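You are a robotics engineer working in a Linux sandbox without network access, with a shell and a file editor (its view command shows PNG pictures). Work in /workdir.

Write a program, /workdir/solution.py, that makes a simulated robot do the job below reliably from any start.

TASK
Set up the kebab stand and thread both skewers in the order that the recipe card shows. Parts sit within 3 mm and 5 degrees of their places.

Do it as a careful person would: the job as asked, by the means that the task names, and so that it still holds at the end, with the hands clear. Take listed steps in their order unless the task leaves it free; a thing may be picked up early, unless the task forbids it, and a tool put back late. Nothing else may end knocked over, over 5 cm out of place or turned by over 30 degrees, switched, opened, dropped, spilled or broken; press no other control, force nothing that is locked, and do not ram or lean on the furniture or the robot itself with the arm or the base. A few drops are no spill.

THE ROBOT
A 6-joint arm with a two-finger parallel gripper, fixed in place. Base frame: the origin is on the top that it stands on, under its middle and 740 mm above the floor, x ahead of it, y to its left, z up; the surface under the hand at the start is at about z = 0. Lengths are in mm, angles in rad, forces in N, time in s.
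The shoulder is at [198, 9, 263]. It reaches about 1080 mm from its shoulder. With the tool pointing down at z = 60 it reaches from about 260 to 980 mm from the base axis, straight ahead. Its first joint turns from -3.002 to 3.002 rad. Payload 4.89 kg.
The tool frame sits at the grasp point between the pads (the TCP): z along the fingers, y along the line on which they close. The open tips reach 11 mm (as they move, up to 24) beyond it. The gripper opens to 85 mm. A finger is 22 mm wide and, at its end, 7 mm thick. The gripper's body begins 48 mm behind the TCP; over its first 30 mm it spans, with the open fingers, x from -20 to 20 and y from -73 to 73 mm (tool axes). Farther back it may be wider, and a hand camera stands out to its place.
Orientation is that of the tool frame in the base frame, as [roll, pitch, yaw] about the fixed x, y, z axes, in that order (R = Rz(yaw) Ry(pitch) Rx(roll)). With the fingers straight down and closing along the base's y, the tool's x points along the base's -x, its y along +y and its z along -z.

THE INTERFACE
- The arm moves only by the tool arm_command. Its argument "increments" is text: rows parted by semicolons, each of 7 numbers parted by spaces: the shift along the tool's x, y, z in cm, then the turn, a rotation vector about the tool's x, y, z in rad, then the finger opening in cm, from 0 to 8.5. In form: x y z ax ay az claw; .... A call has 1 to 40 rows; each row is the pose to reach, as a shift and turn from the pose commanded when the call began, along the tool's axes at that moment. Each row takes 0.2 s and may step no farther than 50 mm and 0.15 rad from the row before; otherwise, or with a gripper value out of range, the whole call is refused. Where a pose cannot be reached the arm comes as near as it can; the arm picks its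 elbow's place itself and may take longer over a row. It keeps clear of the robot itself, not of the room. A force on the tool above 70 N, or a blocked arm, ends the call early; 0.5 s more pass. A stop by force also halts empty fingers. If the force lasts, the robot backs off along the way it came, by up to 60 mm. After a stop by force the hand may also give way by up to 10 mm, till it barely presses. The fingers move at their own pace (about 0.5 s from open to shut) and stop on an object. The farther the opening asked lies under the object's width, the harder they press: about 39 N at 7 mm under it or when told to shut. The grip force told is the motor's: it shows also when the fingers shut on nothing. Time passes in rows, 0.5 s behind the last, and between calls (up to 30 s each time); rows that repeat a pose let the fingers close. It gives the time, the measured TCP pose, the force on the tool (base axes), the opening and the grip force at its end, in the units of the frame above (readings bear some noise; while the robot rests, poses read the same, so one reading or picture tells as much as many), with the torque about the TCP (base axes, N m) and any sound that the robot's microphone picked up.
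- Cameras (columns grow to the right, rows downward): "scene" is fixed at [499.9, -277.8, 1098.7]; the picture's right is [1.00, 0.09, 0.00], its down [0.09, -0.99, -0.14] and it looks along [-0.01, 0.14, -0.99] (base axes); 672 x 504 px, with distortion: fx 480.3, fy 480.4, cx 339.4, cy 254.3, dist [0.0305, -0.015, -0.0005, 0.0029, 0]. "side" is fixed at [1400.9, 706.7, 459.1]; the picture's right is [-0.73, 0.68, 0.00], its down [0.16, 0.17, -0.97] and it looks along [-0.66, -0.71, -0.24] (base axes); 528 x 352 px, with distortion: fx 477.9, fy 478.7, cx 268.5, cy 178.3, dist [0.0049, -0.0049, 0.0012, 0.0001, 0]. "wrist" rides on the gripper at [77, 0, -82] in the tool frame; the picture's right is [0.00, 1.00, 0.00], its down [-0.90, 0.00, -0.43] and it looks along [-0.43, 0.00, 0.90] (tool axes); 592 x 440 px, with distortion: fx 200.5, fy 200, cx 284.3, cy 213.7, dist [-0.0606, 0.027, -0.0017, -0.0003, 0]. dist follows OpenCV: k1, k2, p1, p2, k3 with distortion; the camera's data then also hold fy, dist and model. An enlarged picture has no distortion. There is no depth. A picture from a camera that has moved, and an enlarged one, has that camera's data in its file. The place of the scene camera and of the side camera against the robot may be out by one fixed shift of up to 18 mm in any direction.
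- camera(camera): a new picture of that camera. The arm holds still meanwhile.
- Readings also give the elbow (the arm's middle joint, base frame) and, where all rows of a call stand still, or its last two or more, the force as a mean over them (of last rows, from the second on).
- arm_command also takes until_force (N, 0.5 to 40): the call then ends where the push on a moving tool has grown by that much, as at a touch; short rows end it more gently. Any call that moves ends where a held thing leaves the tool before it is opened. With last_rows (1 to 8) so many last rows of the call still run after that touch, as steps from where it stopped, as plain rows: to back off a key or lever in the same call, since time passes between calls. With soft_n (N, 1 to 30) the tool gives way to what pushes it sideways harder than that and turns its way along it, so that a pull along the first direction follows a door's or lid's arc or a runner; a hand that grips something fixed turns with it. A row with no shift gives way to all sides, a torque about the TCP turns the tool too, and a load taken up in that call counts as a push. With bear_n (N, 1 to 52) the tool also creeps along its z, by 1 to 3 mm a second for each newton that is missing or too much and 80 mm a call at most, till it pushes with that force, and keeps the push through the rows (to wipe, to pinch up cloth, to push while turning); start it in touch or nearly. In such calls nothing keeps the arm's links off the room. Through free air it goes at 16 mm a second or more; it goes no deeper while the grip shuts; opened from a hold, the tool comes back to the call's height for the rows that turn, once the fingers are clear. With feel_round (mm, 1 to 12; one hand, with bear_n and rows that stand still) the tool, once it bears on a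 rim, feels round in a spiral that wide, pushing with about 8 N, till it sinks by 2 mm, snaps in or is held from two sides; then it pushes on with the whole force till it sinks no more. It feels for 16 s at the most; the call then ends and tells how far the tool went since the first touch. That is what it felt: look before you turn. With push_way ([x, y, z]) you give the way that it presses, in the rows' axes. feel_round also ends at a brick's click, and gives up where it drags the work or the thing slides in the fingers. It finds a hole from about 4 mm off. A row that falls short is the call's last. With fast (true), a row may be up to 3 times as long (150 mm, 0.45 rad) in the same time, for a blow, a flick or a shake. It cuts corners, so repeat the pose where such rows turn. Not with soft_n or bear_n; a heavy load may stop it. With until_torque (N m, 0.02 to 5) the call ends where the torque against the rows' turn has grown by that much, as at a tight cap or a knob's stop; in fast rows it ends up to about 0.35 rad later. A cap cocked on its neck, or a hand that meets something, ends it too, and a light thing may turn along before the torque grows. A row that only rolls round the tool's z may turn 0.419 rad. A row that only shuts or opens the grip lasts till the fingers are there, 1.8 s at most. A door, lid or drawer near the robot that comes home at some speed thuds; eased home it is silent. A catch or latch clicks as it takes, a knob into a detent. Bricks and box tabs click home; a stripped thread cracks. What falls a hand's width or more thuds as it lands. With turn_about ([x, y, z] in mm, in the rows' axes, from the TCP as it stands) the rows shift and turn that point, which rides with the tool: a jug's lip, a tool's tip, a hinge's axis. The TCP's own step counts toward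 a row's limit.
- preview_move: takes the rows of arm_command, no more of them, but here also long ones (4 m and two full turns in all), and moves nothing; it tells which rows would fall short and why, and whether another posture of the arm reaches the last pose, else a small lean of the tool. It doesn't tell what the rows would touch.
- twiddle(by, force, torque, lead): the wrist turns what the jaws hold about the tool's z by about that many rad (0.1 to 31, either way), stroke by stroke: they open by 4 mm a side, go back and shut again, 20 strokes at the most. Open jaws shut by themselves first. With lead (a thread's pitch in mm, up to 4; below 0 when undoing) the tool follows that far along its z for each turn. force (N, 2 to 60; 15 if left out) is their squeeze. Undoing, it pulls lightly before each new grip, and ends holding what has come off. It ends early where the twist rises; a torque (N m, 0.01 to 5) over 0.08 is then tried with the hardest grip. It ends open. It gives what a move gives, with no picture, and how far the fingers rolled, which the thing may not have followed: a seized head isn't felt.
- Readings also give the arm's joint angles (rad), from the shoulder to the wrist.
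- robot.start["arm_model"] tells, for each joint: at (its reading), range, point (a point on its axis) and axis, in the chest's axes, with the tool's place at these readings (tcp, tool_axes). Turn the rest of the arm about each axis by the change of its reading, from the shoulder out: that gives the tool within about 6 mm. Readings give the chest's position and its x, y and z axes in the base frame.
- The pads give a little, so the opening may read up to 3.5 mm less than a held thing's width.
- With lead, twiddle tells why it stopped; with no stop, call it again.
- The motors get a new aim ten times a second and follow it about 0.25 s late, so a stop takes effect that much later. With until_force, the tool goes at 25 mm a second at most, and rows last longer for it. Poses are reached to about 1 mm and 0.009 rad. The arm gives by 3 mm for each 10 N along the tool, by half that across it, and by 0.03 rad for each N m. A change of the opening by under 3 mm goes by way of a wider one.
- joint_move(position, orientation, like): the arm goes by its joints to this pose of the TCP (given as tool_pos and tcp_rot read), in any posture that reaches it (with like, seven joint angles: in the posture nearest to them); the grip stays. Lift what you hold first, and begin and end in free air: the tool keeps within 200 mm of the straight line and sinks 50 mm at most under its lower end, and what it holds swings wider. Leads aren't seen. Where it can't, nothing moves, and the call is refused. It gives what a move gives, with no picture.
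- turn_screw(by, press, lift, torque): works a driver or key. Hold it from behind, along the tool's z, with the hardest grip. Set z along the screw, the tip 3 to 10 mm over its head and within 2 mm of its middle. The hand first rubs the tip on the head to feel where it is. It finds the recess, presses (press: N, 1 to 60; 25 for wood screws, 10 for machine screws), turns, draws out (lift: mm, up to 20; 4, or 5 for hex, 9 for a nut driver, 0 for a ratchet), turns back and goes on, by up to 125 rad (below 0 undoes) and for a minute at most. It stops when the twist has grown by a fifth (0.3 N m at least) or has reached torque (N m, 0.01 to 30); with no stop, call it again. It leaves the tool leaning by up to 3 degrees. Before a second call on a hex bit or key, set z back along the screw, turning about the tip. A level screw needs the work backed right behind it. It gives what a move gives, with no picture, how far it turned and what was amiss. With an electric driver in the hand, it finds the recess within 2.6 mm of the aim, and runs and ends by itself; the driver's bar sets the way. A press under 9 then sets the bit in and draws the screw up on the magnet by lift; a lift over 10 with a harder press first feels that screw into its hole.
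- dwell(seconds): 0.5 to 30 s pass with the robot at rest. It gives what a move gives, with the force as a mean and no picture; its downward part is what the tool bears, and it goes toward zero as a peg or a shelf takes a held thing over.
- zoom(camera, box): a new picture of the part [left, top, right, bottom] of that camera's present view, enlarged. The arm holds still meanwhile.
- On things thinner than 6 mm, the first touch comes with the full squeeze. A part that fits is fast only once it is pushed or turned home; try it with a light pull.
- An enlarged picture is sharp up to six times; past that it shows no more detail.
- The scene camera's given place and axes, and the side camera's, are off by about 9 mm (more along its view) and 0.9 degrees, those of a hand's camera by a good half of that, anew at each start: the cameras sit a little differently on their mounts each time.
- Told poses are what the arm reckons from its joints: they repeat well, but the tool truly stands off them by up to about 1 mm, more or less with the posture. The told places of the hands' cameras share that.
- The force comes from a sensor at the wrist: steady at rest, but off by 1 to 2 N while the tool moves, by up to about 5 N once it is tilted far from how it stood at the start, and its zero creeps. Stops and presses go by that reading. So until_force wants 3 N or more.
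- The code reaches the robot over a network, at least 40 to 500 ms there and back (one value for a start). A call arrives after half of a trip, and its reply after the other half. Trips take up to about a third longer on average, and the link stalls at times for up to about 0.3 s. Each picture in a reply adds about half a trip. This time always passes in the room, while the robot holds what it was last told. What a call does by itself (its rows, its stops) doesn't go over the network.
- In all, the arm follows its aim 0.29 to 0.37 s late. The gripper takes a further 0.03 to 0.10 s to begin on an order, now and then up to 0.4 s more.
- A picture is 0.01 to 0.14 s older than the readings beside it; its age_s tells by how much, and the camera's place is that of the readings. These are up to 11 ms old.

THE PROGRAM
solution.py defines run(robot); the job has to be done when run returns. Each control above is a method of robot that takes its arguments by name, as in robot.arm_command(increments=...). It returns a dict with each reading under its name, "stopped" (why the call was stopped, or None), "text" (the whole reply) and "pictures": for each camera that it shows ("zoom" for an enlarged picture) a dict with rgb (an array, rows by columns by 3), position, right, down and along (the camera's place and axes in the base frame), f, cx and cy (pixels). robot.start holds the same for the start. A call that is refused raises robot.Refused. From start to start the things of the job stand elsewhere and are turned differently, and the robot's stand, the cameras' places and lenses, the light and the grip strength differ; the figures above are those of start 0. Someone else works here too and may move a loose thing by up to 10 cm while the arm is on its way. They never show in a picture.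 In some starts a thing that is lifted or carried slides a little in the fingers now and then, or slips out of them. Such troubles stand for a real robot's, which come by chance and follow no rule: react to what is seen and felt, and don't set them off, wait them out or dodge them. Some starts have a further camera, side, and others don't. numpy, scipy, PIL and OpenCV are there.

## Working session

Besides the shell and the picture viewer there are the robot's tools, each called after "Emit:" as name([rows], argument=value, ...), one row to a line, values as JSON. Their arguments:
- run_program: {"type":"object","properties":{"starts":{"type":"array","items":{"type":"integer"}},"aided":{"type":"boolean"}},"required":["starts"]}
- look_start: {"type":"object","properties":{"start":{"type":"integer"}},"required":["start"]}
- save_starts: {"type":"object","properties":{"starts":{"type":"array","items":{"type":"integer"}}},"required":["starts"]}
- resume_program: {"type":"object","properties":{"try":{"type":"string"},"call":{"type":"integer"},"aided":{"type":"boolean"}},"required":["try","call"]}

Start 0 reads:
clock: 0.0
tool_pos: [219.9, -409.6, 279.0]
tcp_rot: [-3.14, 0.0, 3.141]
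contact_force: [0.0, 0.0, 0.0]
torque: [0.0, 0.0, 0.0]
gripper_width: 85.1
grip_force: 0.2
joint angles: [-1.508, -0.087, 0.0, 2.093, 2.007, 1.571, -1.508]
elbow: [65.1, 37.0, 686.0]
chest position: [-0.2, 0.1, 263.0]
chest axes: [[1.0, 0.0, 0.0], [0.0, 1.0, 0.0], [0.0, 0.0, 1.0]]
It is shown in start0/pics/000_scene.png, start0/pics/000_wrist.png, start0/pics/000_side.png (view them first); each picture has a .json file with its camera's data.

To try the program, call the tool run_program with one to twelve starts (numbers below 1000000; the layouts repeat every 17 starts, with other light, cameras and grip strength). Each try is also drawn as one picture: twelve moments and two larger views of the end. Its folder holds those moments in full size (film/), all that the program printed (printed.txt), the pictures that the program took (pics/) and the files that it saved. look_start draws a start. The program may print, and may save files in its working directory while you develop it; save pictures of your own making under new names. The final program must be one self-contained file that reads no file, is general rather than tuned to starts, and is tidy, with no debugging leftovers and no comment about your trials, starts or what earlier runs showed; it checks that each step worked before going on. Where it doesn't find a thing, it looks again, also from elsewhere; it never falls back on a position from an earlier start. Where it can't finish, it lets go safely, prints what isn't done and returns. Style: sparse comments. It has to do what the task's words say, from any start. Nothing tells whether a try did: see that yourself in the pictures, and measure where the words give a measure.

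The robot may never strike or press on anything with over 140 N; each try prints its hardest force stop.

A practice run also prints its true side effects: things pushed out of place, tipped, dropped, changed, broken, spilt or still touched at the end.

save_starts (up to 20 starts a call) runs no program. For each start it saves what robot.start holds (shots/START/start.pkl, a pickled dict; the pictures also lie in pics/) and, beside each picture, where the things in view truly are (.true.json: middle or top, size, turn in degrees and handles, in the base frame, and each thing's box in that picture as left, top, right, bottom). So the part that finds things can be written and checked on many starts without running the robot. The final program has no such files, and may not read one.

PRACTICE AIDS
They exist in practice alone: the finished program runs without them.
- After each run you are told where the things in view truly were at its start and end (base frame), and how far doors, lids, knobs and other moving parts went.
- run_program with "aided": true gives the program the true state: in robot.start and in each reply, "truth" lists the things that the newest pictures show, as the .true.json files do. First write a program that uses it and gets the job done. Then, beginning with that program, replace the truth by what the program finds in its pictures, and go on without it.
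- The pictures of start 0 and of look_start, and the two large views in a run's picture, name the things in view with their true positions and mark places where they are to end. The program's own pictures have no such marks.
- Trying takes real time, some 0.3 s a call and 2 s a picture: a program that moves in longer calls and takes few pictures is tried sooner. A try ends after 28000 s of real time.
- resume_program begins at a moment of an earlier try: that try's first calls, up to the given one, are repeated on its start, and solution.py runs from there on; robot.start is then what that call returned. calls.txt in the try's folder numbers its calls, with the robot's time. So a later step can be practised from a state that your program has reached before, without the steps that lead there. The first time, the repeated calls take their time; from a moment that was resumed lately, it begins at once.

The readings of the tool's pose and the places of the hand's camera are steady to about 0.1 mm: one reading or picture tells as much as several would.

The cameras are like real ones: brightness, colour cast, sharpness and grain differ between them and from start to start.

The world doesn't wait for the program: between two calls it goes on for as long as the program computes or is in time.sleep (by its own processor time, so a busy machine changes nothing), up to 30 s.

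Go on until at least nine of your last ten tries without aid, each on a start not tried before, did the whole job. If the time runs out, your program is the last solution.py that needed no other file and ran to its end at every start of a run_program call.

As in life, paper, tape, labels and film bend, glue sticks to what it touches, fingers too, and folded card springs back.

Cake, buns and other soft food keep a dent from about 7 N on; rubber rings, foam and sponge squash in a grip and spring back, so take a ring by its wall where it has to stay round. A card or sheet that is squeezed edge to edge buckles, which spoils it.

```bash
cd /workdir; ls -laR . | head -50; nproc; free -g; python3 -c "import cv2, numpy, scipy; print(cv2.__version__, numpy.__version__, scipy.__version__)"; python3 --version
```

```text
.:
total 16
drwxr-xr-x  4 agent agent 4096 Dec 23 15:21 .
drwxr-xr-x 22 root  root  4096 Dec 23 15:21 ..
drwxr-xr-x  2 agent agent 4096 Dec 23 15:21 pics
drwxr-xr-x  3 agent agent 4096 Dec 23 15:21 start0

./pics:
total 8
drwxr-xr-x 2 agent agent 4096 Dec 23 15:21 .
drwxr-xr-x 4 agent agent 4096 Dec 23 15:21 ..

./start0:
total 12
drwxr-xr-x 3 agent agent 4096 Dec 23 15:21 .
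drwxr-xr-x 4 agent agent 4096 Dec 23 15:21 ..
drwxr-xr-x 2 agent agent 4096 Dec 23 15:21 pics

./start0/pics:
total 1116
drwxr-xr-x 2 agent agent   4096 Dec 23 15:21 .
drwxr-xr-x 3 agent agent   4096 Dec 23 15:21 ..
-rw-r--r-- 1 agent agent    273 Jan  1  1970 000_scene.json
-rw-r--r-- 1 agent agent 434052 Jan  1  1970 000_scene.png
-rw-r--r-- 1 agent agent    273 Jan  1  1970 000_side.json
-rw-r--r-- 1 agent agent 291784 Jan  1  1970 000_side.png
-rw-r--r-- 1 agent agent    274 Jan  1  1970 000_wrist.json
-rw-r--r-- 1 agent agent 392197 Jan  1  1970 000_wrist.png
2
               total        used        free      shared  buff/cache   available
Mem:               3           0           3           0           0           3
Swap:              0           0           0
4.12.0 2.3.5 1.16.1
Python 3.13.15
```

View /workdir/start0/pics/000_scene.png

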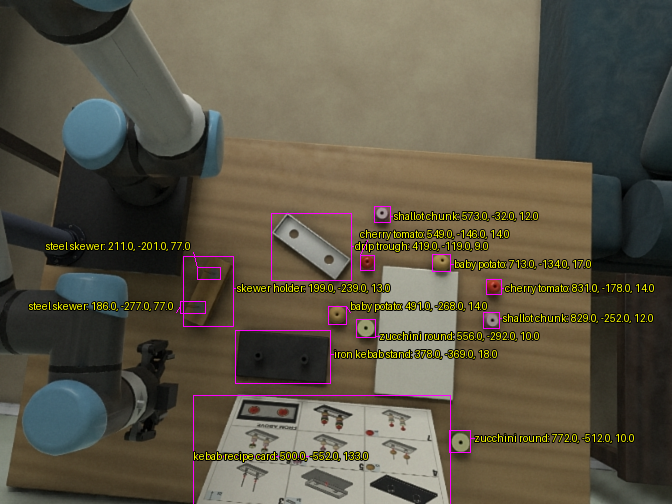

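View /workdir/start0/pics/000_wrist.png

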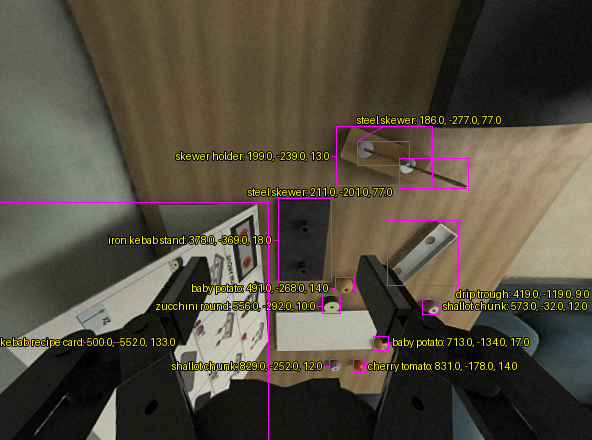

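View /workdir/start0/pics/000_side.png

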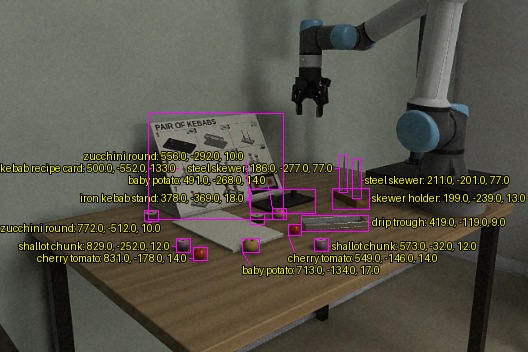

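Emit:
save_starts(starts=[0,1,2,3,4,5,6,7,8,9,10,11,12,13,14,15,16])

```text
shots/0: start.pkl, pics/000_scene.true.json, pics/000_wrist.true.json, pics/000_side.true.json
shots/1: start.pkl, pics/000_scene.true.json, pics/000_wrist.true.json, pics/000_side.true.json
shots/2: start.pkl, pics/000_scene.true.json, pics/000_wrist.true.json, pics/000_side.true.json
shots/3: start.pkl, pics/000_scene.true.json, pics/000_wrist.true.json, pics/000_side.true.json
shots/4: start.pkl, pics/000_scene.true.json, pics/000_wrist.true.json, pics/000_side.true.json
shots/5: start.pkl, pics/000_scene.true.json, pics/000_wrist.true.json, pics/000_side.true.json
shots/6: start.pkl, pics/000_scene.true.json, pics/000_wrist.true.json, pics/000_side.true.json
shots/7: start.pkl, pics/000_scene.true.json, pics/000_wrist.true.json, pics/000_side.true.json
shots/8: start.pkl, pics/000_scene.true.json, pics/000_wrist.true.json, pics/000_side.true.json
shots/9: start.pkl, pics/000_scene.true.json, pics/000_wrist.true.json, pics/000_side.true.json
shots/10: start.pkl, pics/000_scene.true.json, pics/000_wrist.true.json, pics/000_side.true.json
shots/11: start.pkl, pics/000_scene.true.json, pics/000_wrist.true.json, pics/000_side.true.json
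shots/12: start.pkl, pics/000_scene.true.json, pics/000_wrist.true.json, pics/000_side.true.json
shots/13: start.pkl, pics/000_scene.true.json, pics/000_wrist.true.json, pics/000_side.true.json
shots/14: start.pkl, pics/000_scene.true.json, pics/000_wrist.true.json, pics/000_side.true.json
shots/15: start.pkl, pics/000_scene.true.json, pics/000_wrist.true.json, pics/000_side.true.json
shots/16: start.pkl, pics/000_scene.true.json, pics/000_wrist.true.json, pics/000_side.true.json
```

```bash
cd /workdir; cat start0/pics/*.json; ls -R shots | head -40
```

```text
{"position": [499.9, -277.8, 1098.7], "right": [0.9958, 0.091, 0.0], "down": [0.0902, -0.9864, -0.1372], "along": [-0.0125, 0.1366, -0.9905], "f": 480.3, "cx": 339.4, "cy": 254.3, "fy": 480.4, "dist": [0.0305, -0.015, -0.0005, 0.0029, 0], "model": "radial", "age_s": 0.116}{"position": [1400.9, 706.7, 459.1], "right": [-0.7347, 0.6784, 0.0], "down": [0.1608, 0.1741, -0.9715], "along": [-0.6591, -0.7138, -0.237], "f": 477.9, "cx": 268.5, "cy": 178.3, "fy": 478.7, "dist": [0.0049, -0.0049, 0.0012, 0.0001, 0], "model": "radial", "age_s": 0.114}{"position": [144.0, -409.4, 360.7], "right": [-0.0006, 1.0, -0.0019], "down": [0.9034, 0.0014, 0.4289], "along": [0.4289, -0.0014, -0.9034], "f": 200.5, "cx": 284.3, "cy": 213.7, "fy": 200.0, "dist": [-0.0606, 0.027, -0.0017, -0.0003, 0], "model": "radial", "age_s": 0.117}shots:
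0
1
10
11
12
13
14
15
16
2
3
4
5
6
7
8
9

shots/0:
pics
start.pkl

shots/0/pics:
000_scene.json
000_scene.png
000_scene.true.json
000_side.json
000_side.png
000_side.true.json
000_wrist.json
000_wrist.png
000_wrist.true.json

shots/1:
pics
start.pkl

shots/1/pics:
000_scene.json
```

```bash
cd /workdir; cat shots/0/pics/000_scene.true.json; echo; python3 -c "
import pickle
d=pickle.load(open('shots/0/start.pkl','rb'))
for k,v in d.items():
    if k=='pictures':
        for c,p in v.items(): print(c,{a:(b if a!='rgb' else b.shape) for a,b in p.items()})
    else: print(k,v)
"
```

```text
{"time_s": 0.0, "things": [{"name": "iron kebab stand", "centre": [378.0, -369.0, 18.0], "size": [200.0, 100.0, 36.0], "yaw": -180.0, "tilt": 0, "foot_top_z": [0.0, 36.0], "box": [235, 330, 330, 383]}, {"name": "drip trough", "centre": [419.0, -119.0, 9.0], "size": [180.0, 58.0, 17.0], "yaw": 148.0, "tilt": 0, "foot_top_z": [0.0, 17.0], "box": [271, 213, 351, 280]}, {"name": "steel skewer", "centre": [211.0, -201.0, 77.0], "size": [26.0, 26.0, 143.0], "yaw": 162.0, "tilt": 0, "foot_top_z": [5.0, 148.0], "box": [197, 267, 220, 279]}, {"name": "baby potato", "centre": [491.0, -268.0, 14.0], "size": [39.0, 39.0, 28.0], "yaw": -2.0, "tilt": 0, "foot_top_z": [0.0, 28.0], "box": [328, 306, 346, 324]}, {"name": "shallot chunk", "centre": [829.0, -252.0, 12.0], "size": [35.0, 35.0, 24.0], "yaw": 125.0, "tilt": 0, "foot_top_z": [0.0, 24.0], "box": [483, 312, 499, 328]}, {"name": "zucchini round", "centre": [772.0, -512.0, 10.0], "size": [40.0, 40.0, 20.0], "yaw": 134.0, "tilt": 0, "foot_top_z": [0.0, 20.0], "box": [449, 430, 470, 452]}, {"name": "cherry tomato", "centre": [549.0, -146.0, 14.0], "size": [32.0, 32.0, 27.0], "yaw": -85.0, "tilt": 0, "foot_top_z": [0.0, 27.0], "box": [360, 255, 374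, 270]}, {"name": "steel skewer", "centre": [186.0, -277.0, 77.0], "size": [26.0, 26.0, 143.0], "yaw": 162.0, "tilt": 0, "foot_top_z": [5.0, 148.0], "box": [180, 301, 205, 313]}, {"name": "baby potato", "centre": [713.0, -134.0, 17.0], "size": [39.0, 39.0, 28.0], "yaw": -60.0, "tilt": 18, "foot_top_z": [-5.0, 38.0], "box": [432, 254, 450, 271]}, {"name": "shallot chunk", "centre": [573.0, -32.0, 12.0], "size": [35.0, 35.0, 24.0], "yaw": -95.0, "tilt": 0, "foot_top_z": [0.0, 24.0], "box": [374, 206, 390, 222]}, {"name": "zucchini round", "centre": [556.0, -292.0, 10.0], "size": [40.0, 40.0, 20.0], "yaw": 19.0, "tilt": 0, "foot_top_z": [0.0, 20.0], "box": [356, 319, 375, 337]}, {"name": "cherry tomato", "centre": [831.0, -178.0, 14.0], "size": [32.0, 32.0, 27.0], "yaw": -179.0, "tilt": 0, "foot_top_z": [0.0, 27.0], "box": [486, 279, 501, 294]}, {"name": "skewer holder", "centre": [199.0, -239.0, 13.0], "size": [50.0, 150.0, 26.0], "yaw": 162.0, "tilt": 0, "foot_top_z": [0.0, 26.0], "box": [183, 256, 233, 326]}, {"name": "kebab recipe card", "centre": [500.0, -552.0, 133.0], "size": [420.0, 193.0, 265.0], "yaw": -179.0, "tilt": 0, "foot_top_z": [0.0, 265.0], "box": [193, 395, 450, 512]}]}
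stopped None
text clock: 0.0
tool_pos: [219.9, -409.6, 279.0]
tcp_rot: [-3.14, 0.0, 3.141]
contact_force: [0.0, 0.0, 0.0]
torque: [0.0, 0.0, 0.0]
gripper_width: 85.1
grip_force: 0.2
joint angles: [-1.508, -0.087, 0.0, 2.093, 2.007, 1.571, -1.508]
elbow: [65.1, 37.0, 686.0]
chest position: [-0.2, 0.1, 263.0]
chest axes: [[1.0, 0.0, 0.0], [0.0, 1.0, 0.0], [0.0, 0.0, 1.0]]
clock 0.0
tool_pos [219.9, -409.6, 279.0]
tcp_rot [-3.14, 0.0, 3.141]
contact_force [0.0, 0.0, 0.0]
torque [0.0, 0.0, 0.0]
gripper_width 85.1
grip_force 0.2
joint angles [-1.508, -0.087, 0.0, 2.093, 2.007, 1.571, -1.508]
elbow [65.1, 37.0, 686.0]
chest position [-0.2, 0.1, 263.0]
chest axes [[1.0, 0.0, 0.0], [0.0, 1.0, 0.0], [0.0, 0.0, 1.0]]
scene {'position': array([ 499.9, -277.8, 1098.7]), 'right': array([0.9958, 0.091 , 0.    ]), 'down': array([ 0.0902, -0.9864, -0.1372]), 'along': array([-0.0125,  0.1366, -0.9905]), 'f': 480.3, 'cx': 339.4, 'cy': 254.3, 'fy': 480.4, 'dist': array([ 0.0305, -0.015 , -0.0005,  0.0029,  0.    ]), 'model': 'radial', 'age_s': 0.116, 'rgb': (504, 672, 3)}
wrist {'position': array([ 144. , -409.4,  360.7]), 'right': array([-6.0e-04,  1.0e+00, -1.9e-03]), 'down': array([0.9034, 0.0014, 0.4289]), 'along': array([ 0.4289, -0.0014, -0.9034]), 'f': 200.5, 'cx': 284.3, 'cy': 213.7, 'fy': 200.0, 'dist': array([-0.0606,  0.027 , -0.0017, -0.0003,  0.    ]), 'model': 'radial', 'age_s': 0.117, 'rgb': (440, 592, 3)}
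side {'position': array([1400.9,  706.7,  459.1]), 'right': array([-0.7347,  0.6784,  0.    ]), 'down': array([ 0.1608,  0.1741, -0.9715]), 'along': array([-0.6591, -0.7138, -0.237 ]), 'f': 477.9, 'cx': 268.5, 'cy': 178.3, 'fy': 478.7, 'dist': array([ 0.0049, -0.0049,  0.0012,  0.0001,  0.    ]), 'model': 'radial', 'age_s': 0.114, 'rgb': (352, 528, 3)}
arm_model {'at': [-1.50796, -0.08674, 0.0, 2.09317, 2.00748, 1.57132, -1.50727], 'range': [[-2.96706, 2.96706], [-1.65806, 1.95477], [0.0, 0.0], [0.03491, 2.86234], [-1.15192, 4.76475], [-2.96706, 2.96706], [-3.05433, 3.05433]], 'point': [[60.0, 0.0, 0.0], [197.7, 8.7, 0.0], [197.7, 8.7, 0.0], [64.7, 37.2, 423.4], [87.0, -317.5, 258.0], [213.7, -309.5, 258.0], [220.0, -409.4, 158.1]], 'axis': [[0.0, 0.0, 1.0], [0.998, 0.0628, 0.0], [0.0, 0.0, 0.0], [0.998, 0.0628, 0.0], [-0.998, -0.0628, 0.0], [-0.0628, 0.998, -0.0009], [-0.0004, -0.001, -1.0]], 'slides': [False, False, False, False, False, False, False], 'tcp': [219.9, -409.6, 16.0], 'tool_axes': [[-1.0, 0.0007, 0.0004], [0.0007, 1.0, -0.001], [-0.0004, -0.001, -1.0]]}
```

```bash
cd /workdir; mkdir -p tmp; python3 -c "
import cv2, numpy as np
for g,ids in enumerate([range(0,6),range(6,12),range(12,17)]):
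    ims=[cv2.imread(f'shots/{i}/pics/000_scene.png') for i in ids]
    print([i.shape for i in ims])
    ims=[cv2.resize(i,(672,504)) for i in ims]
    while len(ims)<6: ims.append(ims[0]*0)
    cv2.imwrite(f'tmp/m{g}.png',np.vstack([np.hstack(ims[:3]),np.hstack(ims[3:])]))
"
```

```text
[(504, 672, 3), (504, 672, 3), (504, 672, 3), (504, 672, 3), (504, 672, 3), (504, 672, 3)]
[(504, 672, 3), (504, 672, 3), (504, 672, 3), (504, 672, 3), (504, 672, 3), (504, 672, 3)]
[(504, 672, 3), (504, 672, 3), (504, 672, 3), (504, 672, 3), (504, 672, 3)]
```

View /workdir/tmp/m0.png

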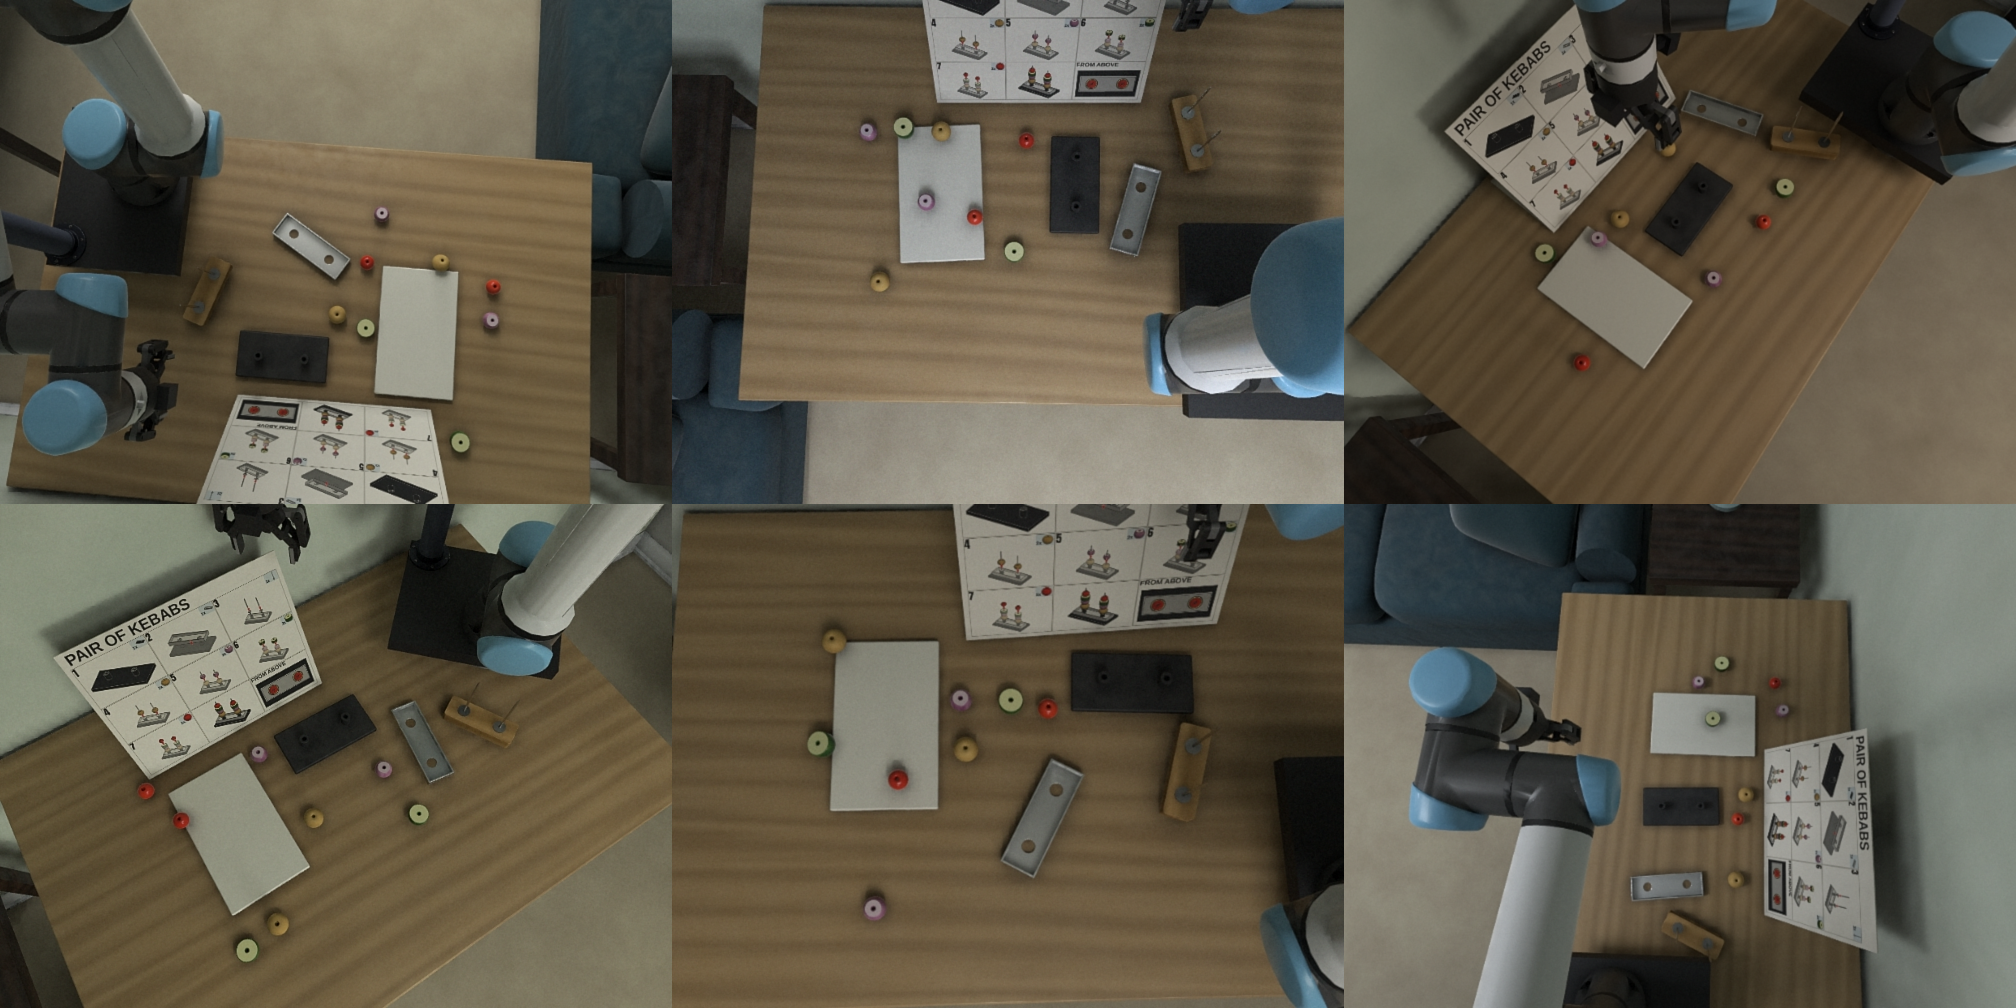

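View /workdir/tmp/m1.png

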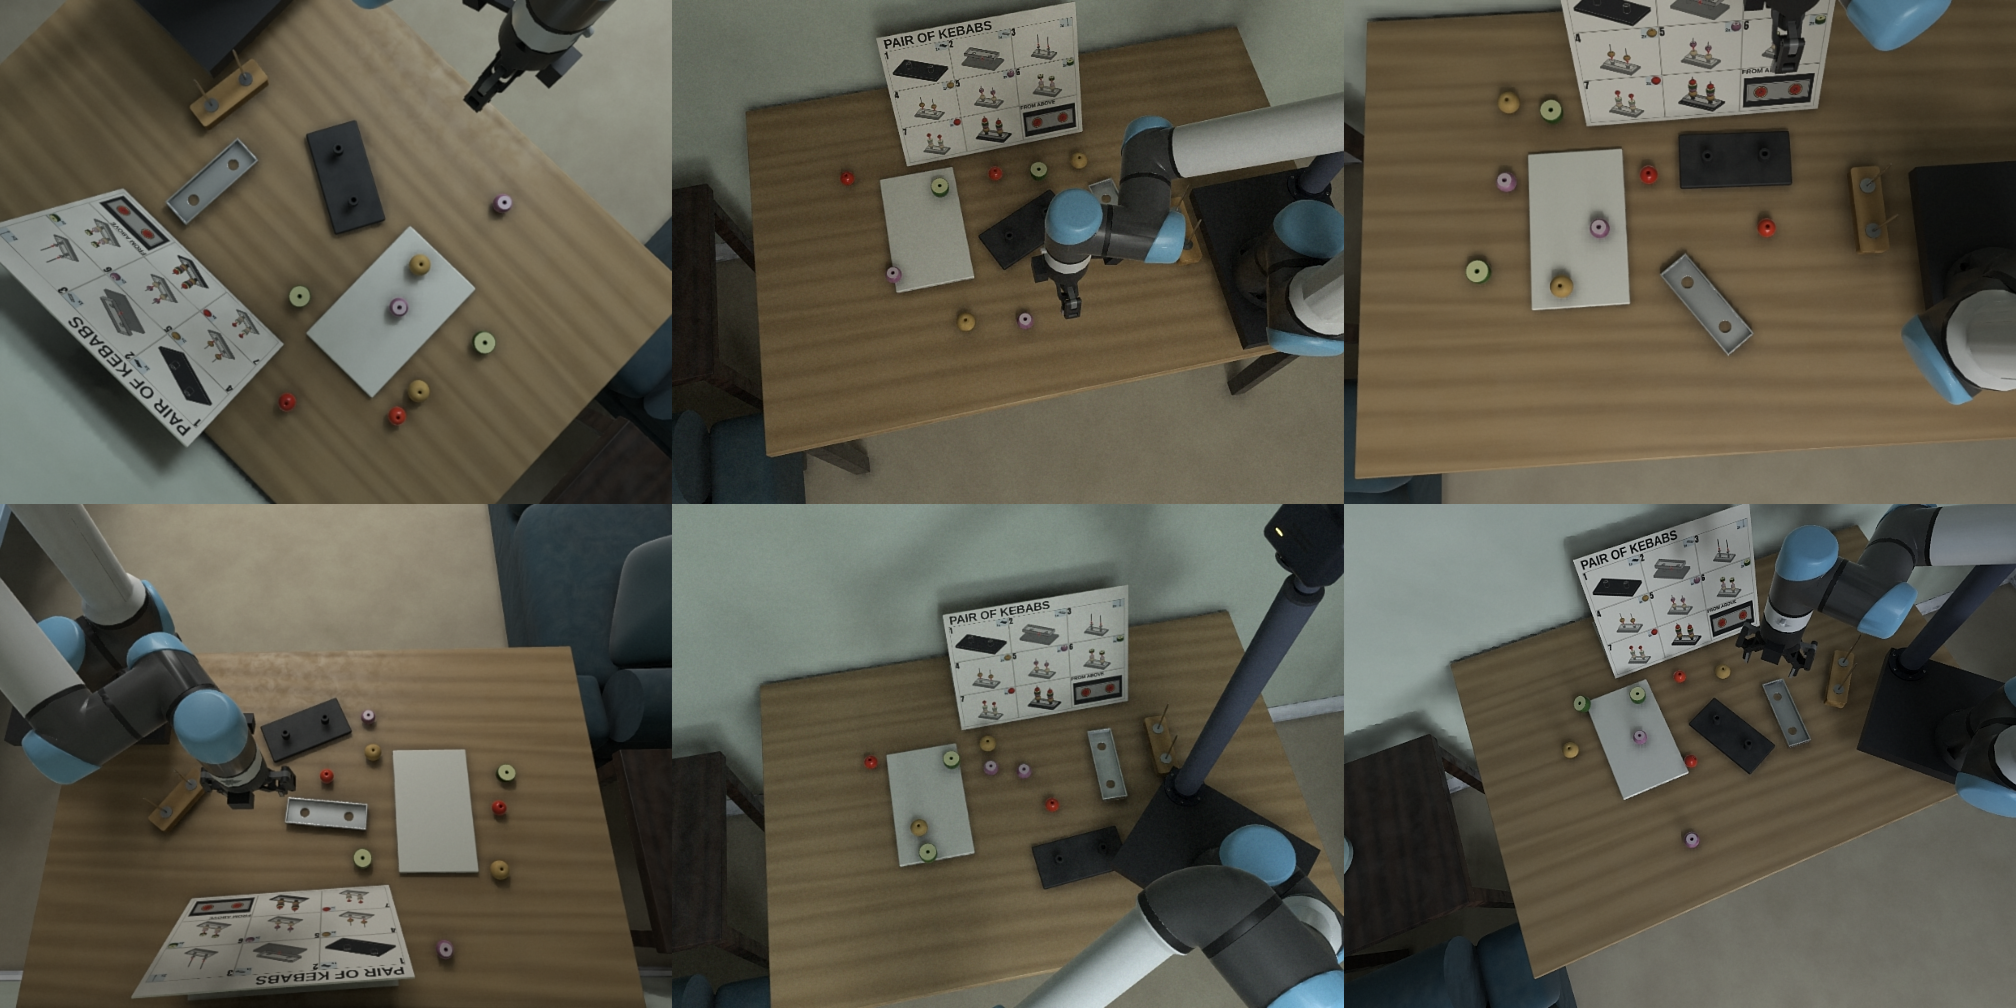

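View /workdir/tmp/m2.png

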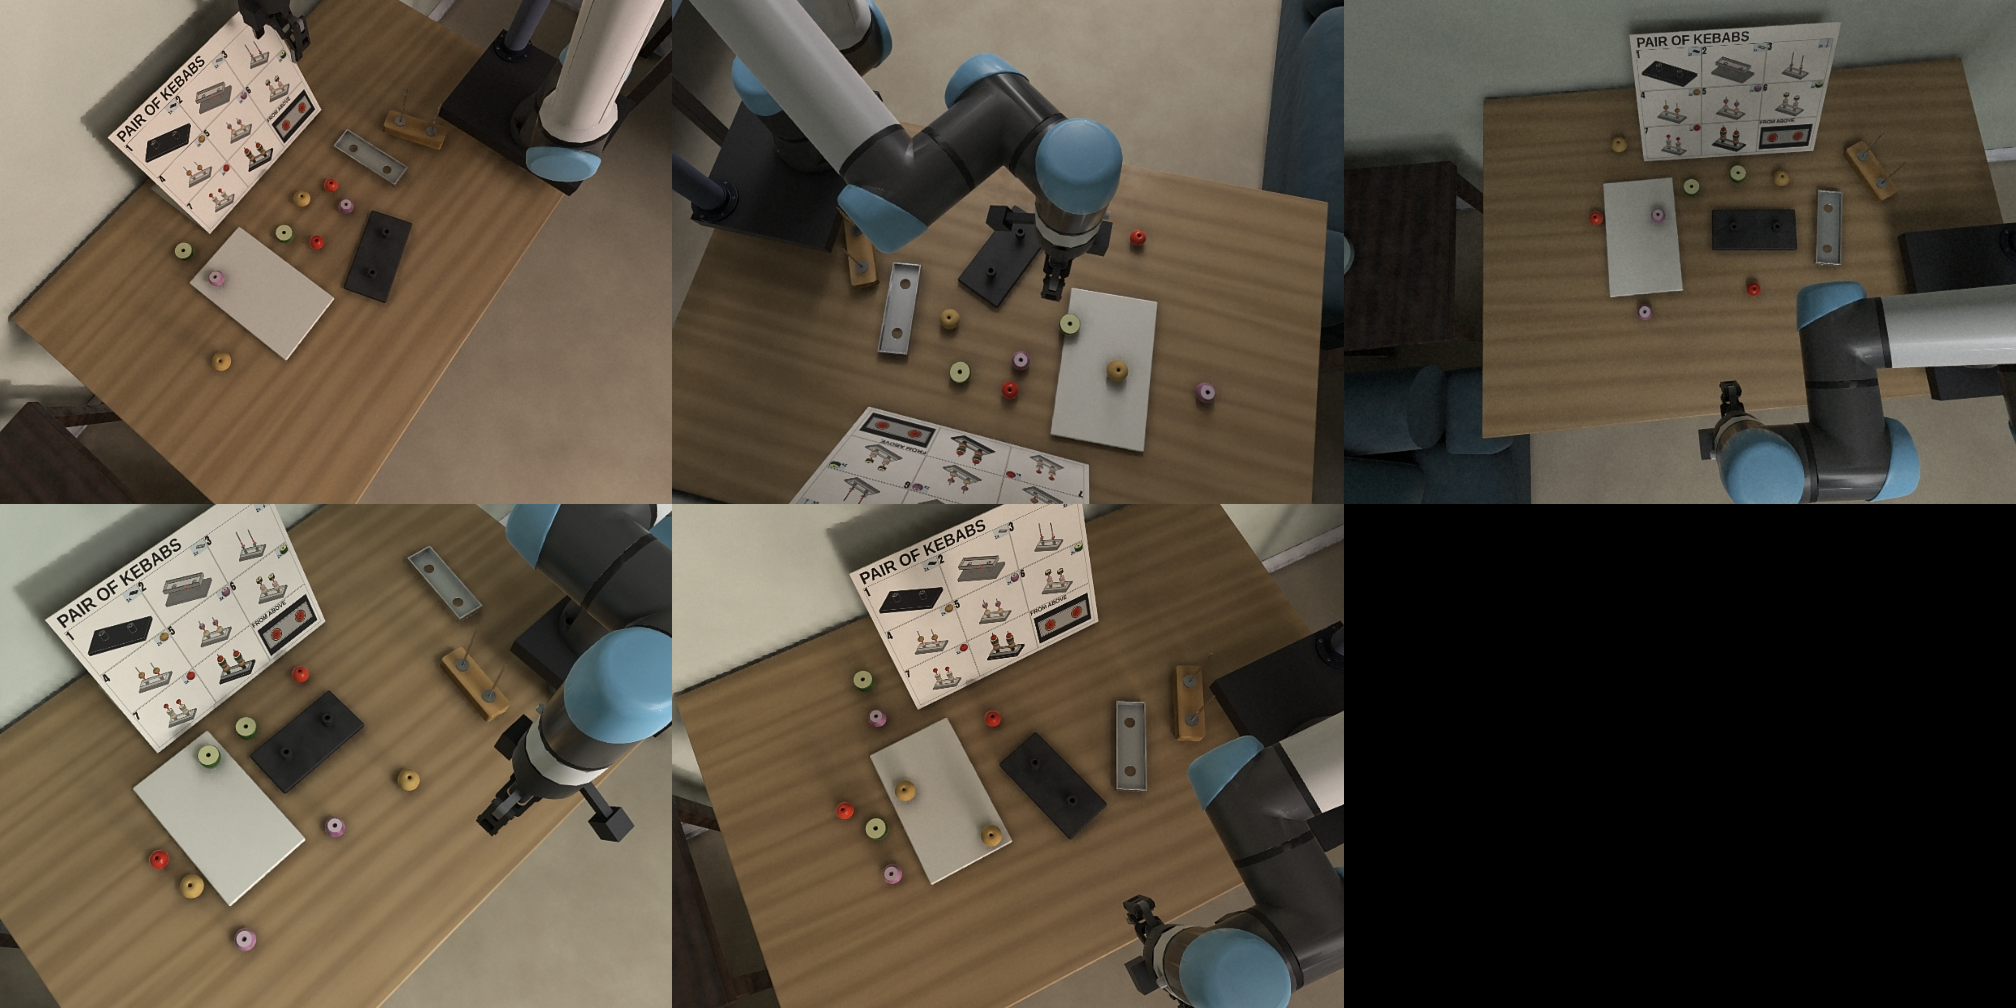

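```bash
cd /workdir; python3 -c "
import json,pickle,glob
for i in range(17):
    d=pickle.load(open(f'shots/{i}/start.pkl','rb'))
    print('==',i,d['tool_pos'],d['tcp_rot'],d['joint angles'],'chest',d['chest position'], 'scene',d['pictures']['scene']['position'], round(d['pictures']['scene']['f']), 'wf',d['pictures']['wrist']['f'],d['pictures']['wrist']['rgb'].shape)
    seen={}
    for f in glob.glob(f'shots/{i}/pics/*.true.json'):
        for t in json.load(open(f))['things']:
            seen[(t['name'],tuple(t['centre']))]=t
    print('; '.join(f\"{t['name'].split()[-1][:5]} {[int(c) for c in t['centre']]} y{int(t['yaw'])}\"+(f\" T{t['tilt']}\" if t['tilt'] else '') for k,t in sorted(seen.items())))
"
```

```text
== 0 [219.9, -409.6, 279.0] [-3.14, 0.0, 3.141] [-1.508, -0.087, 0.0, 2.093, 2.007, 1.571, -1.508] chest [-0.2, 0.1, 263.0] scene [ 499.9 -277.8 1098.7] 480 wf 200.5 (440, 592, 3)
potat [491, -268, 14] y-2; potat [713, -134, 17] y-60 T18; tomat [549, -146, 14] y-85; tomat [831, -178, 14] y-179; troug [419, -119, 9] y148; stand [378, -369, 18] y-180; card [500, -552, 133] y-179; chunk [573, -32, 12] y-95; chunk [829, -252, 12] y125; holde [199, -239, 13] y162; skewe [186, -277, 77] y162; skewe [211, -201, 77] y162; round [556, -292, 10] y19; round [772, -512, 10] y134
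== 1 [213.9, -528.1, 297.9] [-3.141, 0.0, 3.142] [-1.532, 0.161, 0.0, 1.782, 1.943, 1.571, -1.532] chest [0.0, -0.1, 263.0] scene [ 459.1  -47.  1047. ] 519 wf 200.5 (440, 592, 3)
potat [611, -411, 24] y16; potat [727, -106, 14] y36; tomat [438, -397, 14] y170; tomat [539, -236, 24] y88; troug [218, -257, 9] y-106; stand [338, -308, 18] y-91; card [414, -577, 133] y-180; chunk [637, -266, 22] y125; chunk [762, -412, 12] y123; holde [107, -413, 13] y-168; skewe [98, -374, 77] y-168; skewe [115, -452, 77] y-168; round [460, -169, 10] y6; round [687, -417, 20] y-16
== 2 [519.4, -342.9, 346.2] [3.14, 0.0, -3.141] [-0.878, 0.182, 0.0, 1.628, 1.808, 1.571, -0.878] chest [-0.0, -0.1, 263.0] scene [774.  -63.4 969.3] 462 wf 200.5 (440, 592, 3)
potat [388, -398, 14] y-120; potat [583, -381, 14] y89; tomat [408, -126, 14] y178; tomat [867, -257, 14] y13; troug [244, -347, 9] y105; stand [473, -275, 18] y1; card [475, -566, 133] y177; chunk [574, -142, 12] y-140; chunk [647, -387, 22] y-27; skewe [180, -118, 77] y-154; skewe [215, -190, 77] y-154; board [720, -290, 5] y-180; round [315, -131, 10] y26; round [737, -462, 10] y-157
== 3 [183.2, -437.5, 330.1] [-3.142, 0.0, 3.142] [-1.595, -0.096, 0.0, 1.962, 1.868, 1.571, -1.595] chest [0.1, -0.1, 263.1] scene [ 758.9 -201.5  979.2] 489 wf 200.5 (440, 592, 3)
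potat [532, -288, 14] y-8; potat [741, -305, 14] y-160 T180; tomat [553, -633, 14] y-152 T180; tomat [597, -540, 24] y66; troug [321, -105, 9] y-144; stand [345, -308, 18] y-47; card [310, -559, 133] y135; chunk [400, -171, 12] y148; chunk [425, -432, 12] y23; skewe [239, -30, 77] y164; skewe [261, 47, 77] y164; round [479, -85, 10] y-121; round [797, -346, 10] y149
== 4 [314.6, -497.1, 261.4] [-3.142, 0.0, 3.142] [-1.34, 0.216, 0.0, 1.817, 2.033, 1.571, -1.34] chest [0.1, -0.1, 263.0] scene [572.6 -48.7 991.3] 623 wf 200.5 (440, 592, 3)
potat [615, -258, 14] y-6; potat [827, -441, 24] y-53; tomat [481, -323, 14] y-108; tomat [721, -210, 24] y7; troug [496, -147, 9] y62; stand [341, -365, 18] y-3; card [407, -552, 133] y-177; chunk [622, -340, 12] y-136; chunk [757, -15, 12] y-30; holde [267, -213, 13] y164; skewe [256, -251, 77] y164; skewe [278, -175, 77] y164; round [541, -336, 10] y0; round [844, -271, 16] y42 T19
== 5 [596.2, 106.0, 345.2] [-3.142, 0.0, 3.14] [-0.052, 0.119, 0.0, 1.703, 1.822, 1.571, -0.051] chest [0.1, -0.0, 263.1] scene [ 440.3 -148.7 1032. ] 382 wf 200.5 (440, 592, 3)
potat [317, -282, 14] y-27; potat [532, -306, 14] y-65; tomat [468, -286, 14] y167; tomat [840, -383, 14] y-85; troug [295, -109, 9] y-84; stand [496, -138, 18] y-88; chunk [763, -403, 12] y180; chunk [836, -174, 12] y87; skewe [168, -213, 77] y156; skewe [201, -140, 77] y156; round [731, -214, 20] y-22; round [891, -235, 10] y-58
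== 6 [527.8, 16.7, 318.8] [3.142, 0.0, -3.142] [-0.255, -0.052, 0.0, 1.953, 1.901, 1.571, -0.253] chest [-0.0, 0.0, 263.0] scene [ 563.5 -333.9 1009.9] 528 wf 200.5 (440, 592, 3)
potat [648, -193, 24] y113; potat [806, -361, 14] y-91; tomat [647, -543, 14] y-172; tomat [809, -420, 14] y125; troug [262, -349, 9] y-93; stand [434, -168, 18] y-30; chunk [674, -276, 22] y152; chunk [680, 0, 12] y69; skewe [165, -249, 77] y173; skewe [175, -170, 77] y173; round [530, -388, 10] y-163; round [831, -213, 10] y-127
== 7 [490.8, -10.8, 238.9] [3.14, 0.0, -3.141] [-0.342, -0.056, 0.0, 2.18, 2.124, 1.571, -0.342] chest [-0.1, -0.0, 263.0] scene [ 660.7  384.8 1368.3] 676 wf 200.5 (440, 592, 3)
potat [347, -382, 14] y80; potat [671, -54, 14] y-119; tomat [543, -389, 14] y-172; tomat [876, -446, 14] y35; troug [301, -229, 9] y-81; stand [499, -240, 18] y24; chunk [549, -31, 12] y111; chunk [803, -185, 22] y-9; holde [175, -163, 13] y-180; skewe [175, -203, 77] y-180; skewe [175, -123, 77] y-180; board [720, -290, 5] y-180; round [444, -375, 10] y144; round [672, -374, 20] y56
== 8 [395.0, -347.9, 306.8] [3.141, 0.0, 3.141] [-1.086, -0.005, 0.0, 1.939, 1.934, 1.571, -1.086] chest [0.0, -0.1, 263.0] scene [ 540.9   67.5 1041. ] 600 wf 200.5 (440, 592, 3)
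potat [744, -66, 24] y-44; potat [832, -407, 14] y-106; tomat [385, -149, 14] y3; tomat [586, -257, 14] y176; troug [499, -22, 9] y127; stand [431, -278, 18] y-2; card [486, -458, 133] y-179; chunk [676, -164, 22] y50; chunk [839, -260, 12] y100; holde [207, -169, 13] y-179; skewe [206, -129, 77] y-179; skewe [207, -209, 77] y-179; round [756, -386, 10] y170; round [890, -102, 10] y177
== 9 [314.7, 366.8, 262.6] [-3.141, 0.0, 3.141] [0.66, -0.049, 0.0, 2.105, 2.056, 1.571, 0.658] chest [-0.1, 0.0, 263.1] scene [ 527.2  513.1 1017.8] 458 wf 200.5 (440, 592, 3)
potat [156, 588, 14] y54; potat [426, 848, 14] y71; tomat [213, 480, 14] y3; tomat [292, 864, 14] y-73; troug [300, 480, 9] y-96; stand [93, 430, 18] y-68; card [563, 408, 133] y-87; chunk [65, 580, 12] y-25; chunk [581, 718, 12] y174; holde [265, 150, 13] y-128; skewe [233, 174, 77] y-128; skewe [296, 125, 77] y-128; board [290, 720, 5] y-90; round [211, 889, 10] y80; round [400, 557, 10] y-48
== 10 [721.1, -106.2, 155.5] [3.141, 0.002, 3.141] [-0.361, 0.578, 0.0, 1.593, 2.173, 1.571, -0.361] chest [-0.0, -0.1, 263.1] scene [ 607.9 -147.3 1481. ] 676 wf 200.5 (440, 592, 3)
potat [34, -616, 14] y125; potat [299, -619, 24] y-32; tomat [79, -403, 14] y52; tomat [231, -818, 14] y-101; troug [-82, -353, 9] y43; stand [147, -284, 18] y140; chunk [45, -504, 12] y92; chunk [82, -573, 12] y-68; skewe [-223, -296, 77] y133; skewe [-164, -242, 77] y133; round [121, -660, 20] y70; round [334, -566, 20] y51
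== 11 [131.8, -464.6, 253.4] [3.141, 0.0, -3.142] [-1.707, 0.021, 0.0, 2.063, 2.084, 1.571, -1.707] chest [0.0, 0.1, 263.1] scene [ 631.4 -438.4 1023. ] 433 wf 200.5 (440, 592, 3)
potat [42, -579, 14] y-40; potat [389, -846, 14] y-139; tomat [98, -678, 14] y121; tomat [304, -563, 15] y-71 T50; troug [91, -392, 9] y-140; stand [198, -496, 18] y71; card [-54, -755, 133] y135; chunk [296, -700, 22] y-85; chunk [478, -489, 12] y-87; holde [-50, -295, 13] y98; skewe [-90, -300, 77] y98; skewe [-11, -290, 77] y98; board [293, -716, 5] y136; round [193, -754, 20] y15; round [267, -875, 18] y113 T30
== 12 [354.2, -498.5, 282.5] [3.14, 0.002, 3.14] [-1.272, 0.241, 0.0, 1.726, 1.965, 1.567, -1.272] chest [-0.0, 0.1, 263.1] scene [769.7 -18.8 986.1] 445 wf 200.5 (440, 592, 3)
potat [493, -355, 14] y-141; potat [888, -256, 14] y80; tomat [425, -322, 14] y-28; tomat [558, -261, 14] y-127; troug [307, -292, 9] y-89; stand [496, -131, 18] y-163; card [480, -569, 133] y-180; chunk [446, -261, 12] y-89; chunk [760, -383, 22] y-142; holde [181, -249, 13] y-163; skewe [169, -211, 77] y-163; skewe [192, -287, 77] y-163; round [586, -333, 10] y-94; round [757, -486, 10] y-57
== 13 [581.1, -203.4, 319.9] [3.14, -0.002, -3.141] [-0.614, 0.166, 0.0, 1.716, 1.88, 1.571, -0.614] chest [-0.0, 0.2, 262.9] scene [ 585.5 -428.6 1008.2] 519 wf 200.5 (440, 592, 3)
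potat [399, -281, 14] y-97; potat [731, -308, 24] y120; tomat [544, -386, 14] y-24; tomat [730, -37, 14] y-58; troug [297, -280, 9] y-83; stand [477, -128, 18] y-113; card [499, -573, 133] y179; chunk [552, -328, 12] y-170; chunk [897, -309, 12] y38; skewe [169, -147, 77] y-155; skewe [202, -220, 77] y-155; board [711, -302, 5] y-177; round [445, -375, 10] y-137; round [629, -242, 20] y62
== 14 [584.7, 115.9, 293.0] [3.141, 0.0, 3.139] [-0.035, 0.136, 0.0, 1.824, 1.96, 1.571, -0.033] chest [0.0, -0.2, 263.2] scene [ 6.4650e+02 -1.0000e-01  1.0495e+03] 451 wf 200.5 (440, 592, 3)
potat [372, -399, 14] y31; potat [759, -526, 14] y-147; tomat [473, -137, 14] y162; tomat [826, -341, 14] y-100; troug [277, -267, 9] y-101; stand [453, -279, 18] y175; chunk [677, -330, 22] y63; chunk [726, -107, 12] y143; skewe [141, -359, 77] y-156; skewe [173, -432, 77] y-156; round [475, -421, 10] y-22; round [591, -397, 10] y69
== 15 [-50.3, 452.1, 342.1] [3.141, 0.0, -3.142] [1.518, -0.077, 0.0, 1.913, 1.836, 1.571, 1.518] chest [0.1, -0.0, 262.7] scene [ -45.   751.7 1000.1] 577 wf 200.5 (440, 592, 3)
potat [106, 428, 14] y175; potat [217, 830, 14] y18; tomat [291, 844, 14] y-11; tomat [400, 430, 14] y-24; troug [362, 72, 9] y171; stand [288, 510, 18] y-90; chunk [91, 818, 12] y-48; chunk [131, 584, 12] y-32; skewe [120, 205, 77] y-99; skewe [199, 193, 77] y-99; round [379, 666, 20] y83; round [382, 579, 10] y-124
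== 16 [516.7, 113.2, 248.8] [-3.141, 0.0, -3.141] [-0.045, 0.028, 0.0, 2.068, 2.098, 1.571, -0.045] chest [0.1, -0.1, 263.1] scene [ 658.    -4.2 1018.3] 529 wf 200.5 (440, 592, 3)
potat [641, -149, 24] y33; potat [751, -297, 24] y-61; tomat [539, -359, 14] y-52; tomat [870, -316, 14] y176; troug [320, -190, 9] y-119; stand [492, -189, 18] y-73; chunk [744, -461, 12] y163; chunk [834, -167, 12] y174; skewe [156, -251, 77] y152; skewe [194, -181, 77] y152; round [739, -547, 10] y-44; round [829, -257, 10] y-68
```

```bash
cd /workdir; cat > solution.py <<'EOF'
import numpy as np, cv2
def run(robot):
    def z(cam, box, name):
        r = robot.zoom(camera=cam, box=box)
        p = r['pictures']['zoom']
        print(name, p['rgb'].shape, {k: v for k, v in p.items() if k != 'rgb'})
        print(r['text'])
    z('scene', [40, 30, 340, 290], 'card')
    z('scene', [50, 110, 190, 215], 'card1')
    z('scene', [150, 60, 300, 170], 'card2')
    z('scene', [110, 170, 260, 280], 'card3')
    z('scene', [200, 110, 340, 215], 'card4')
    z('scene', [265, 180, 385, 270], 'stand')
    z('scene', [420, 160, 540, 250], 'holder')
    z('scene', [365, 190, 485, 280], 'trough')
EOF
```

```text
(no output)
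```

Emit:
run_program(starts=[3], aided=true)

```text
start 3: the program ran to its end; ended at 3 s after 8 calls; force stops 0; side effects: none; picture: runs/002_start3/film.png
truly, at the start (base frame, mm): iron kebab stand middle [345.0, -308.0, 18.0], turned -47.0 degrees; drip trough middle [321.0, -105.0, 9.0], turned -144.0 degrees; steel skewer middle [261.0, 47.0, 77.0], turned 164.0 degrees; baby potato middle [532.0, -288.0, 14.0], turned -8.0 degrees; shallot chunk middle [400.0, -171.0, 12.0], turned 148.0 degrees; zucchini round middle [797.0, -346.0, 10.0], turned 149.0 degrees; cherry tomato middle [597.0, -540.0, 24.0], turned 66.0 degrees; steel skewer middle [239.0, -30.0, 77.0], turned 164.0 degrees; baby potato middle [741.0, -305.0, 14.0], turned -160.0 degrees; shallot chunk middle [425.0, -432.0, 12.0], turned 23.0 degrees; zucchini round middle [479.0, -85.0, 10.0], turned -121.0 degrees; cherry tomato middle [553.0, -633.0, 14.0], turned -152.0 degrees; kebab recipe card middle [310.0, -559.0, 133.0], turned 135.0 degrees
truly, at the end (base frame, mm): iron kebab stand middle [345.0, -308.0, 18.0], turned -47.0 degrees; drip trough middle [321.0, -105.0, 9.0], turned -144.0 degrees; steel skewer middle [261.0, 47.0, 77.0], turned 164.0 degrees; baby potato middle [532.0, -288.0, 14.0], turned -8.0 degrees; shallot chunk middle [400.0, -171.0, 12.0], turned 148.0 degrees; zucchini round middle [797.0, -346.0, 10.0], turned 149.0 degrees; cherry tomato middle [597.0, -540.0, 24.0], turned 66.0 degrees; steel skewer middle [239.0, -30.0, 77.0], turned 164.0 degrees; baby potato middle [741.0, -305.0, 14.0], turned -160.0 degrees; shallot chunk middle [425.0, -432.0, 12.0], turned 23.0 degrees; zucchini round middle [479.0, -85.0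, 10.0], turned -121.0 degrees; cherry tomato middle [553.0, -633.0, 14.0], turned -152.0 degrees; kebab recipe card middle [310.0, -559.0, 133.0], turned 135.0 degrees
card (506, 672, 3) {'position': array([ 758.9, -201.5,  979.2]), 'right': array([-0.2244,  0.9745,  0.    ]), 'down': array([ 0.9112,  0.2099, -0.3545]), 'along': array([-0.3454, -0.0796, -0.9351]), 'f': 956.5, 'cx': 626.9, 'cy': 435.7, 'age_s': 0.125}
1.96 times; it has an f, cx and cy of its own
card1 (506, 672, 3) {'position': array([ 758.9, -201.5,  979.2]), 'right': array([-0.2244,  0.9745,  0.    ]), 'down': array([ 0.9112,  0.2099, -0.3545]), 'along': array([-0.3454, -0.0796, -0.9351]), 'f': 2361.4, 'cx': 1392.0, 'cy': 693.8, 'age_s': 0.12}
4.83 times; it has an f, cx and cy of its own
card2 (506, 672, 3) {'position': array([ 758.9, -201.5,  979.2]), 'right': array([-0.2244,  0.9745,  0.    ]), 'down': array([ 0.9112,  0.2099, -0.3545]), 'along': array([-0.3454, -0.0796, -0.9351]), 'f': 2195.5, 'cx': 848.8, 'cy': 875.1, 'age_s': 0.122}
4.49 times; it has an f, cx and cy of its own
card3 (506, 672, 3) {'position': array([ 758.9, -201.5,  979.2]), 'right': array([-0.2244,  0.9745,  0.    ]), 'down': array([ 0.9112,  0.2099, -0.3545]), 'along': array([-0.3454, -0.0796, -0.9351]), 'f': 2197.9, 'cx': 1028.6, 'cy': 384.0, 'age_s': 0.103}
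4.49 times; it has an f, cx and cy of its own
card4 (506, 672, 3) {'position': array([ 758.9, -201.5,  979.2]), 'right': array([-0.2244,  0.9745,  0.    ]), 'down': array([ 0.9112,  0.2099, -0.3545]), 'along': array([-0.3454, -0.0796, -0.9351]), 'f': 2349.1, 'cx': 669.2, 'cy': 692.5, 'age_s': 0.125}
4.80 times; it has an f, cx and cy of its own
stand (506, 672, 3) {'position': array([ 758.9, -201.5,  979.2]), 'right': array([-0.2244,  0.9745,  0.    ]), 'down': array([ 0.9112,  0.2099, -0.3545]), 'along': array([-0.3454, -0.0796, -0.9351]), 'f': 2738.8, 'cx': 416.8, 'cy': 416.5, 'age_s': 0.13}
5.60 times; it has an f, cx and cy of its own
holder (506, 672, 3) {'position': array([ 758.9, -201.5,  979.2]), 'right': array([-0.2244,  0.9745,  0.    ]), 'down': array([ 0.9112,  0.2099, -0.3545]), 'along': array([-0.3454, -0.0796, -0.9351]), 'f': 2755.6, 'cx': -450.7, 'cy': 529.2, 'age_s': 0.102}
5.63 times; it has an f, cx and cy of its own
trough (506, 672, 3) {'position': array([ 758.9, -201.5,  979.2]), 'right': array([-0.2244,  0.9745,  0.    ]), 'down': array([ 0.9112,  0.2099, -0.3545]), 'along': array([-0.3454, -0.0796, -0.9351]), 'f': 2750.6, 'cx': -143.3, 'cy': 361.3, 'age_s': 0.124}
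5.62 times; it has an f, cx and cy of its own
```

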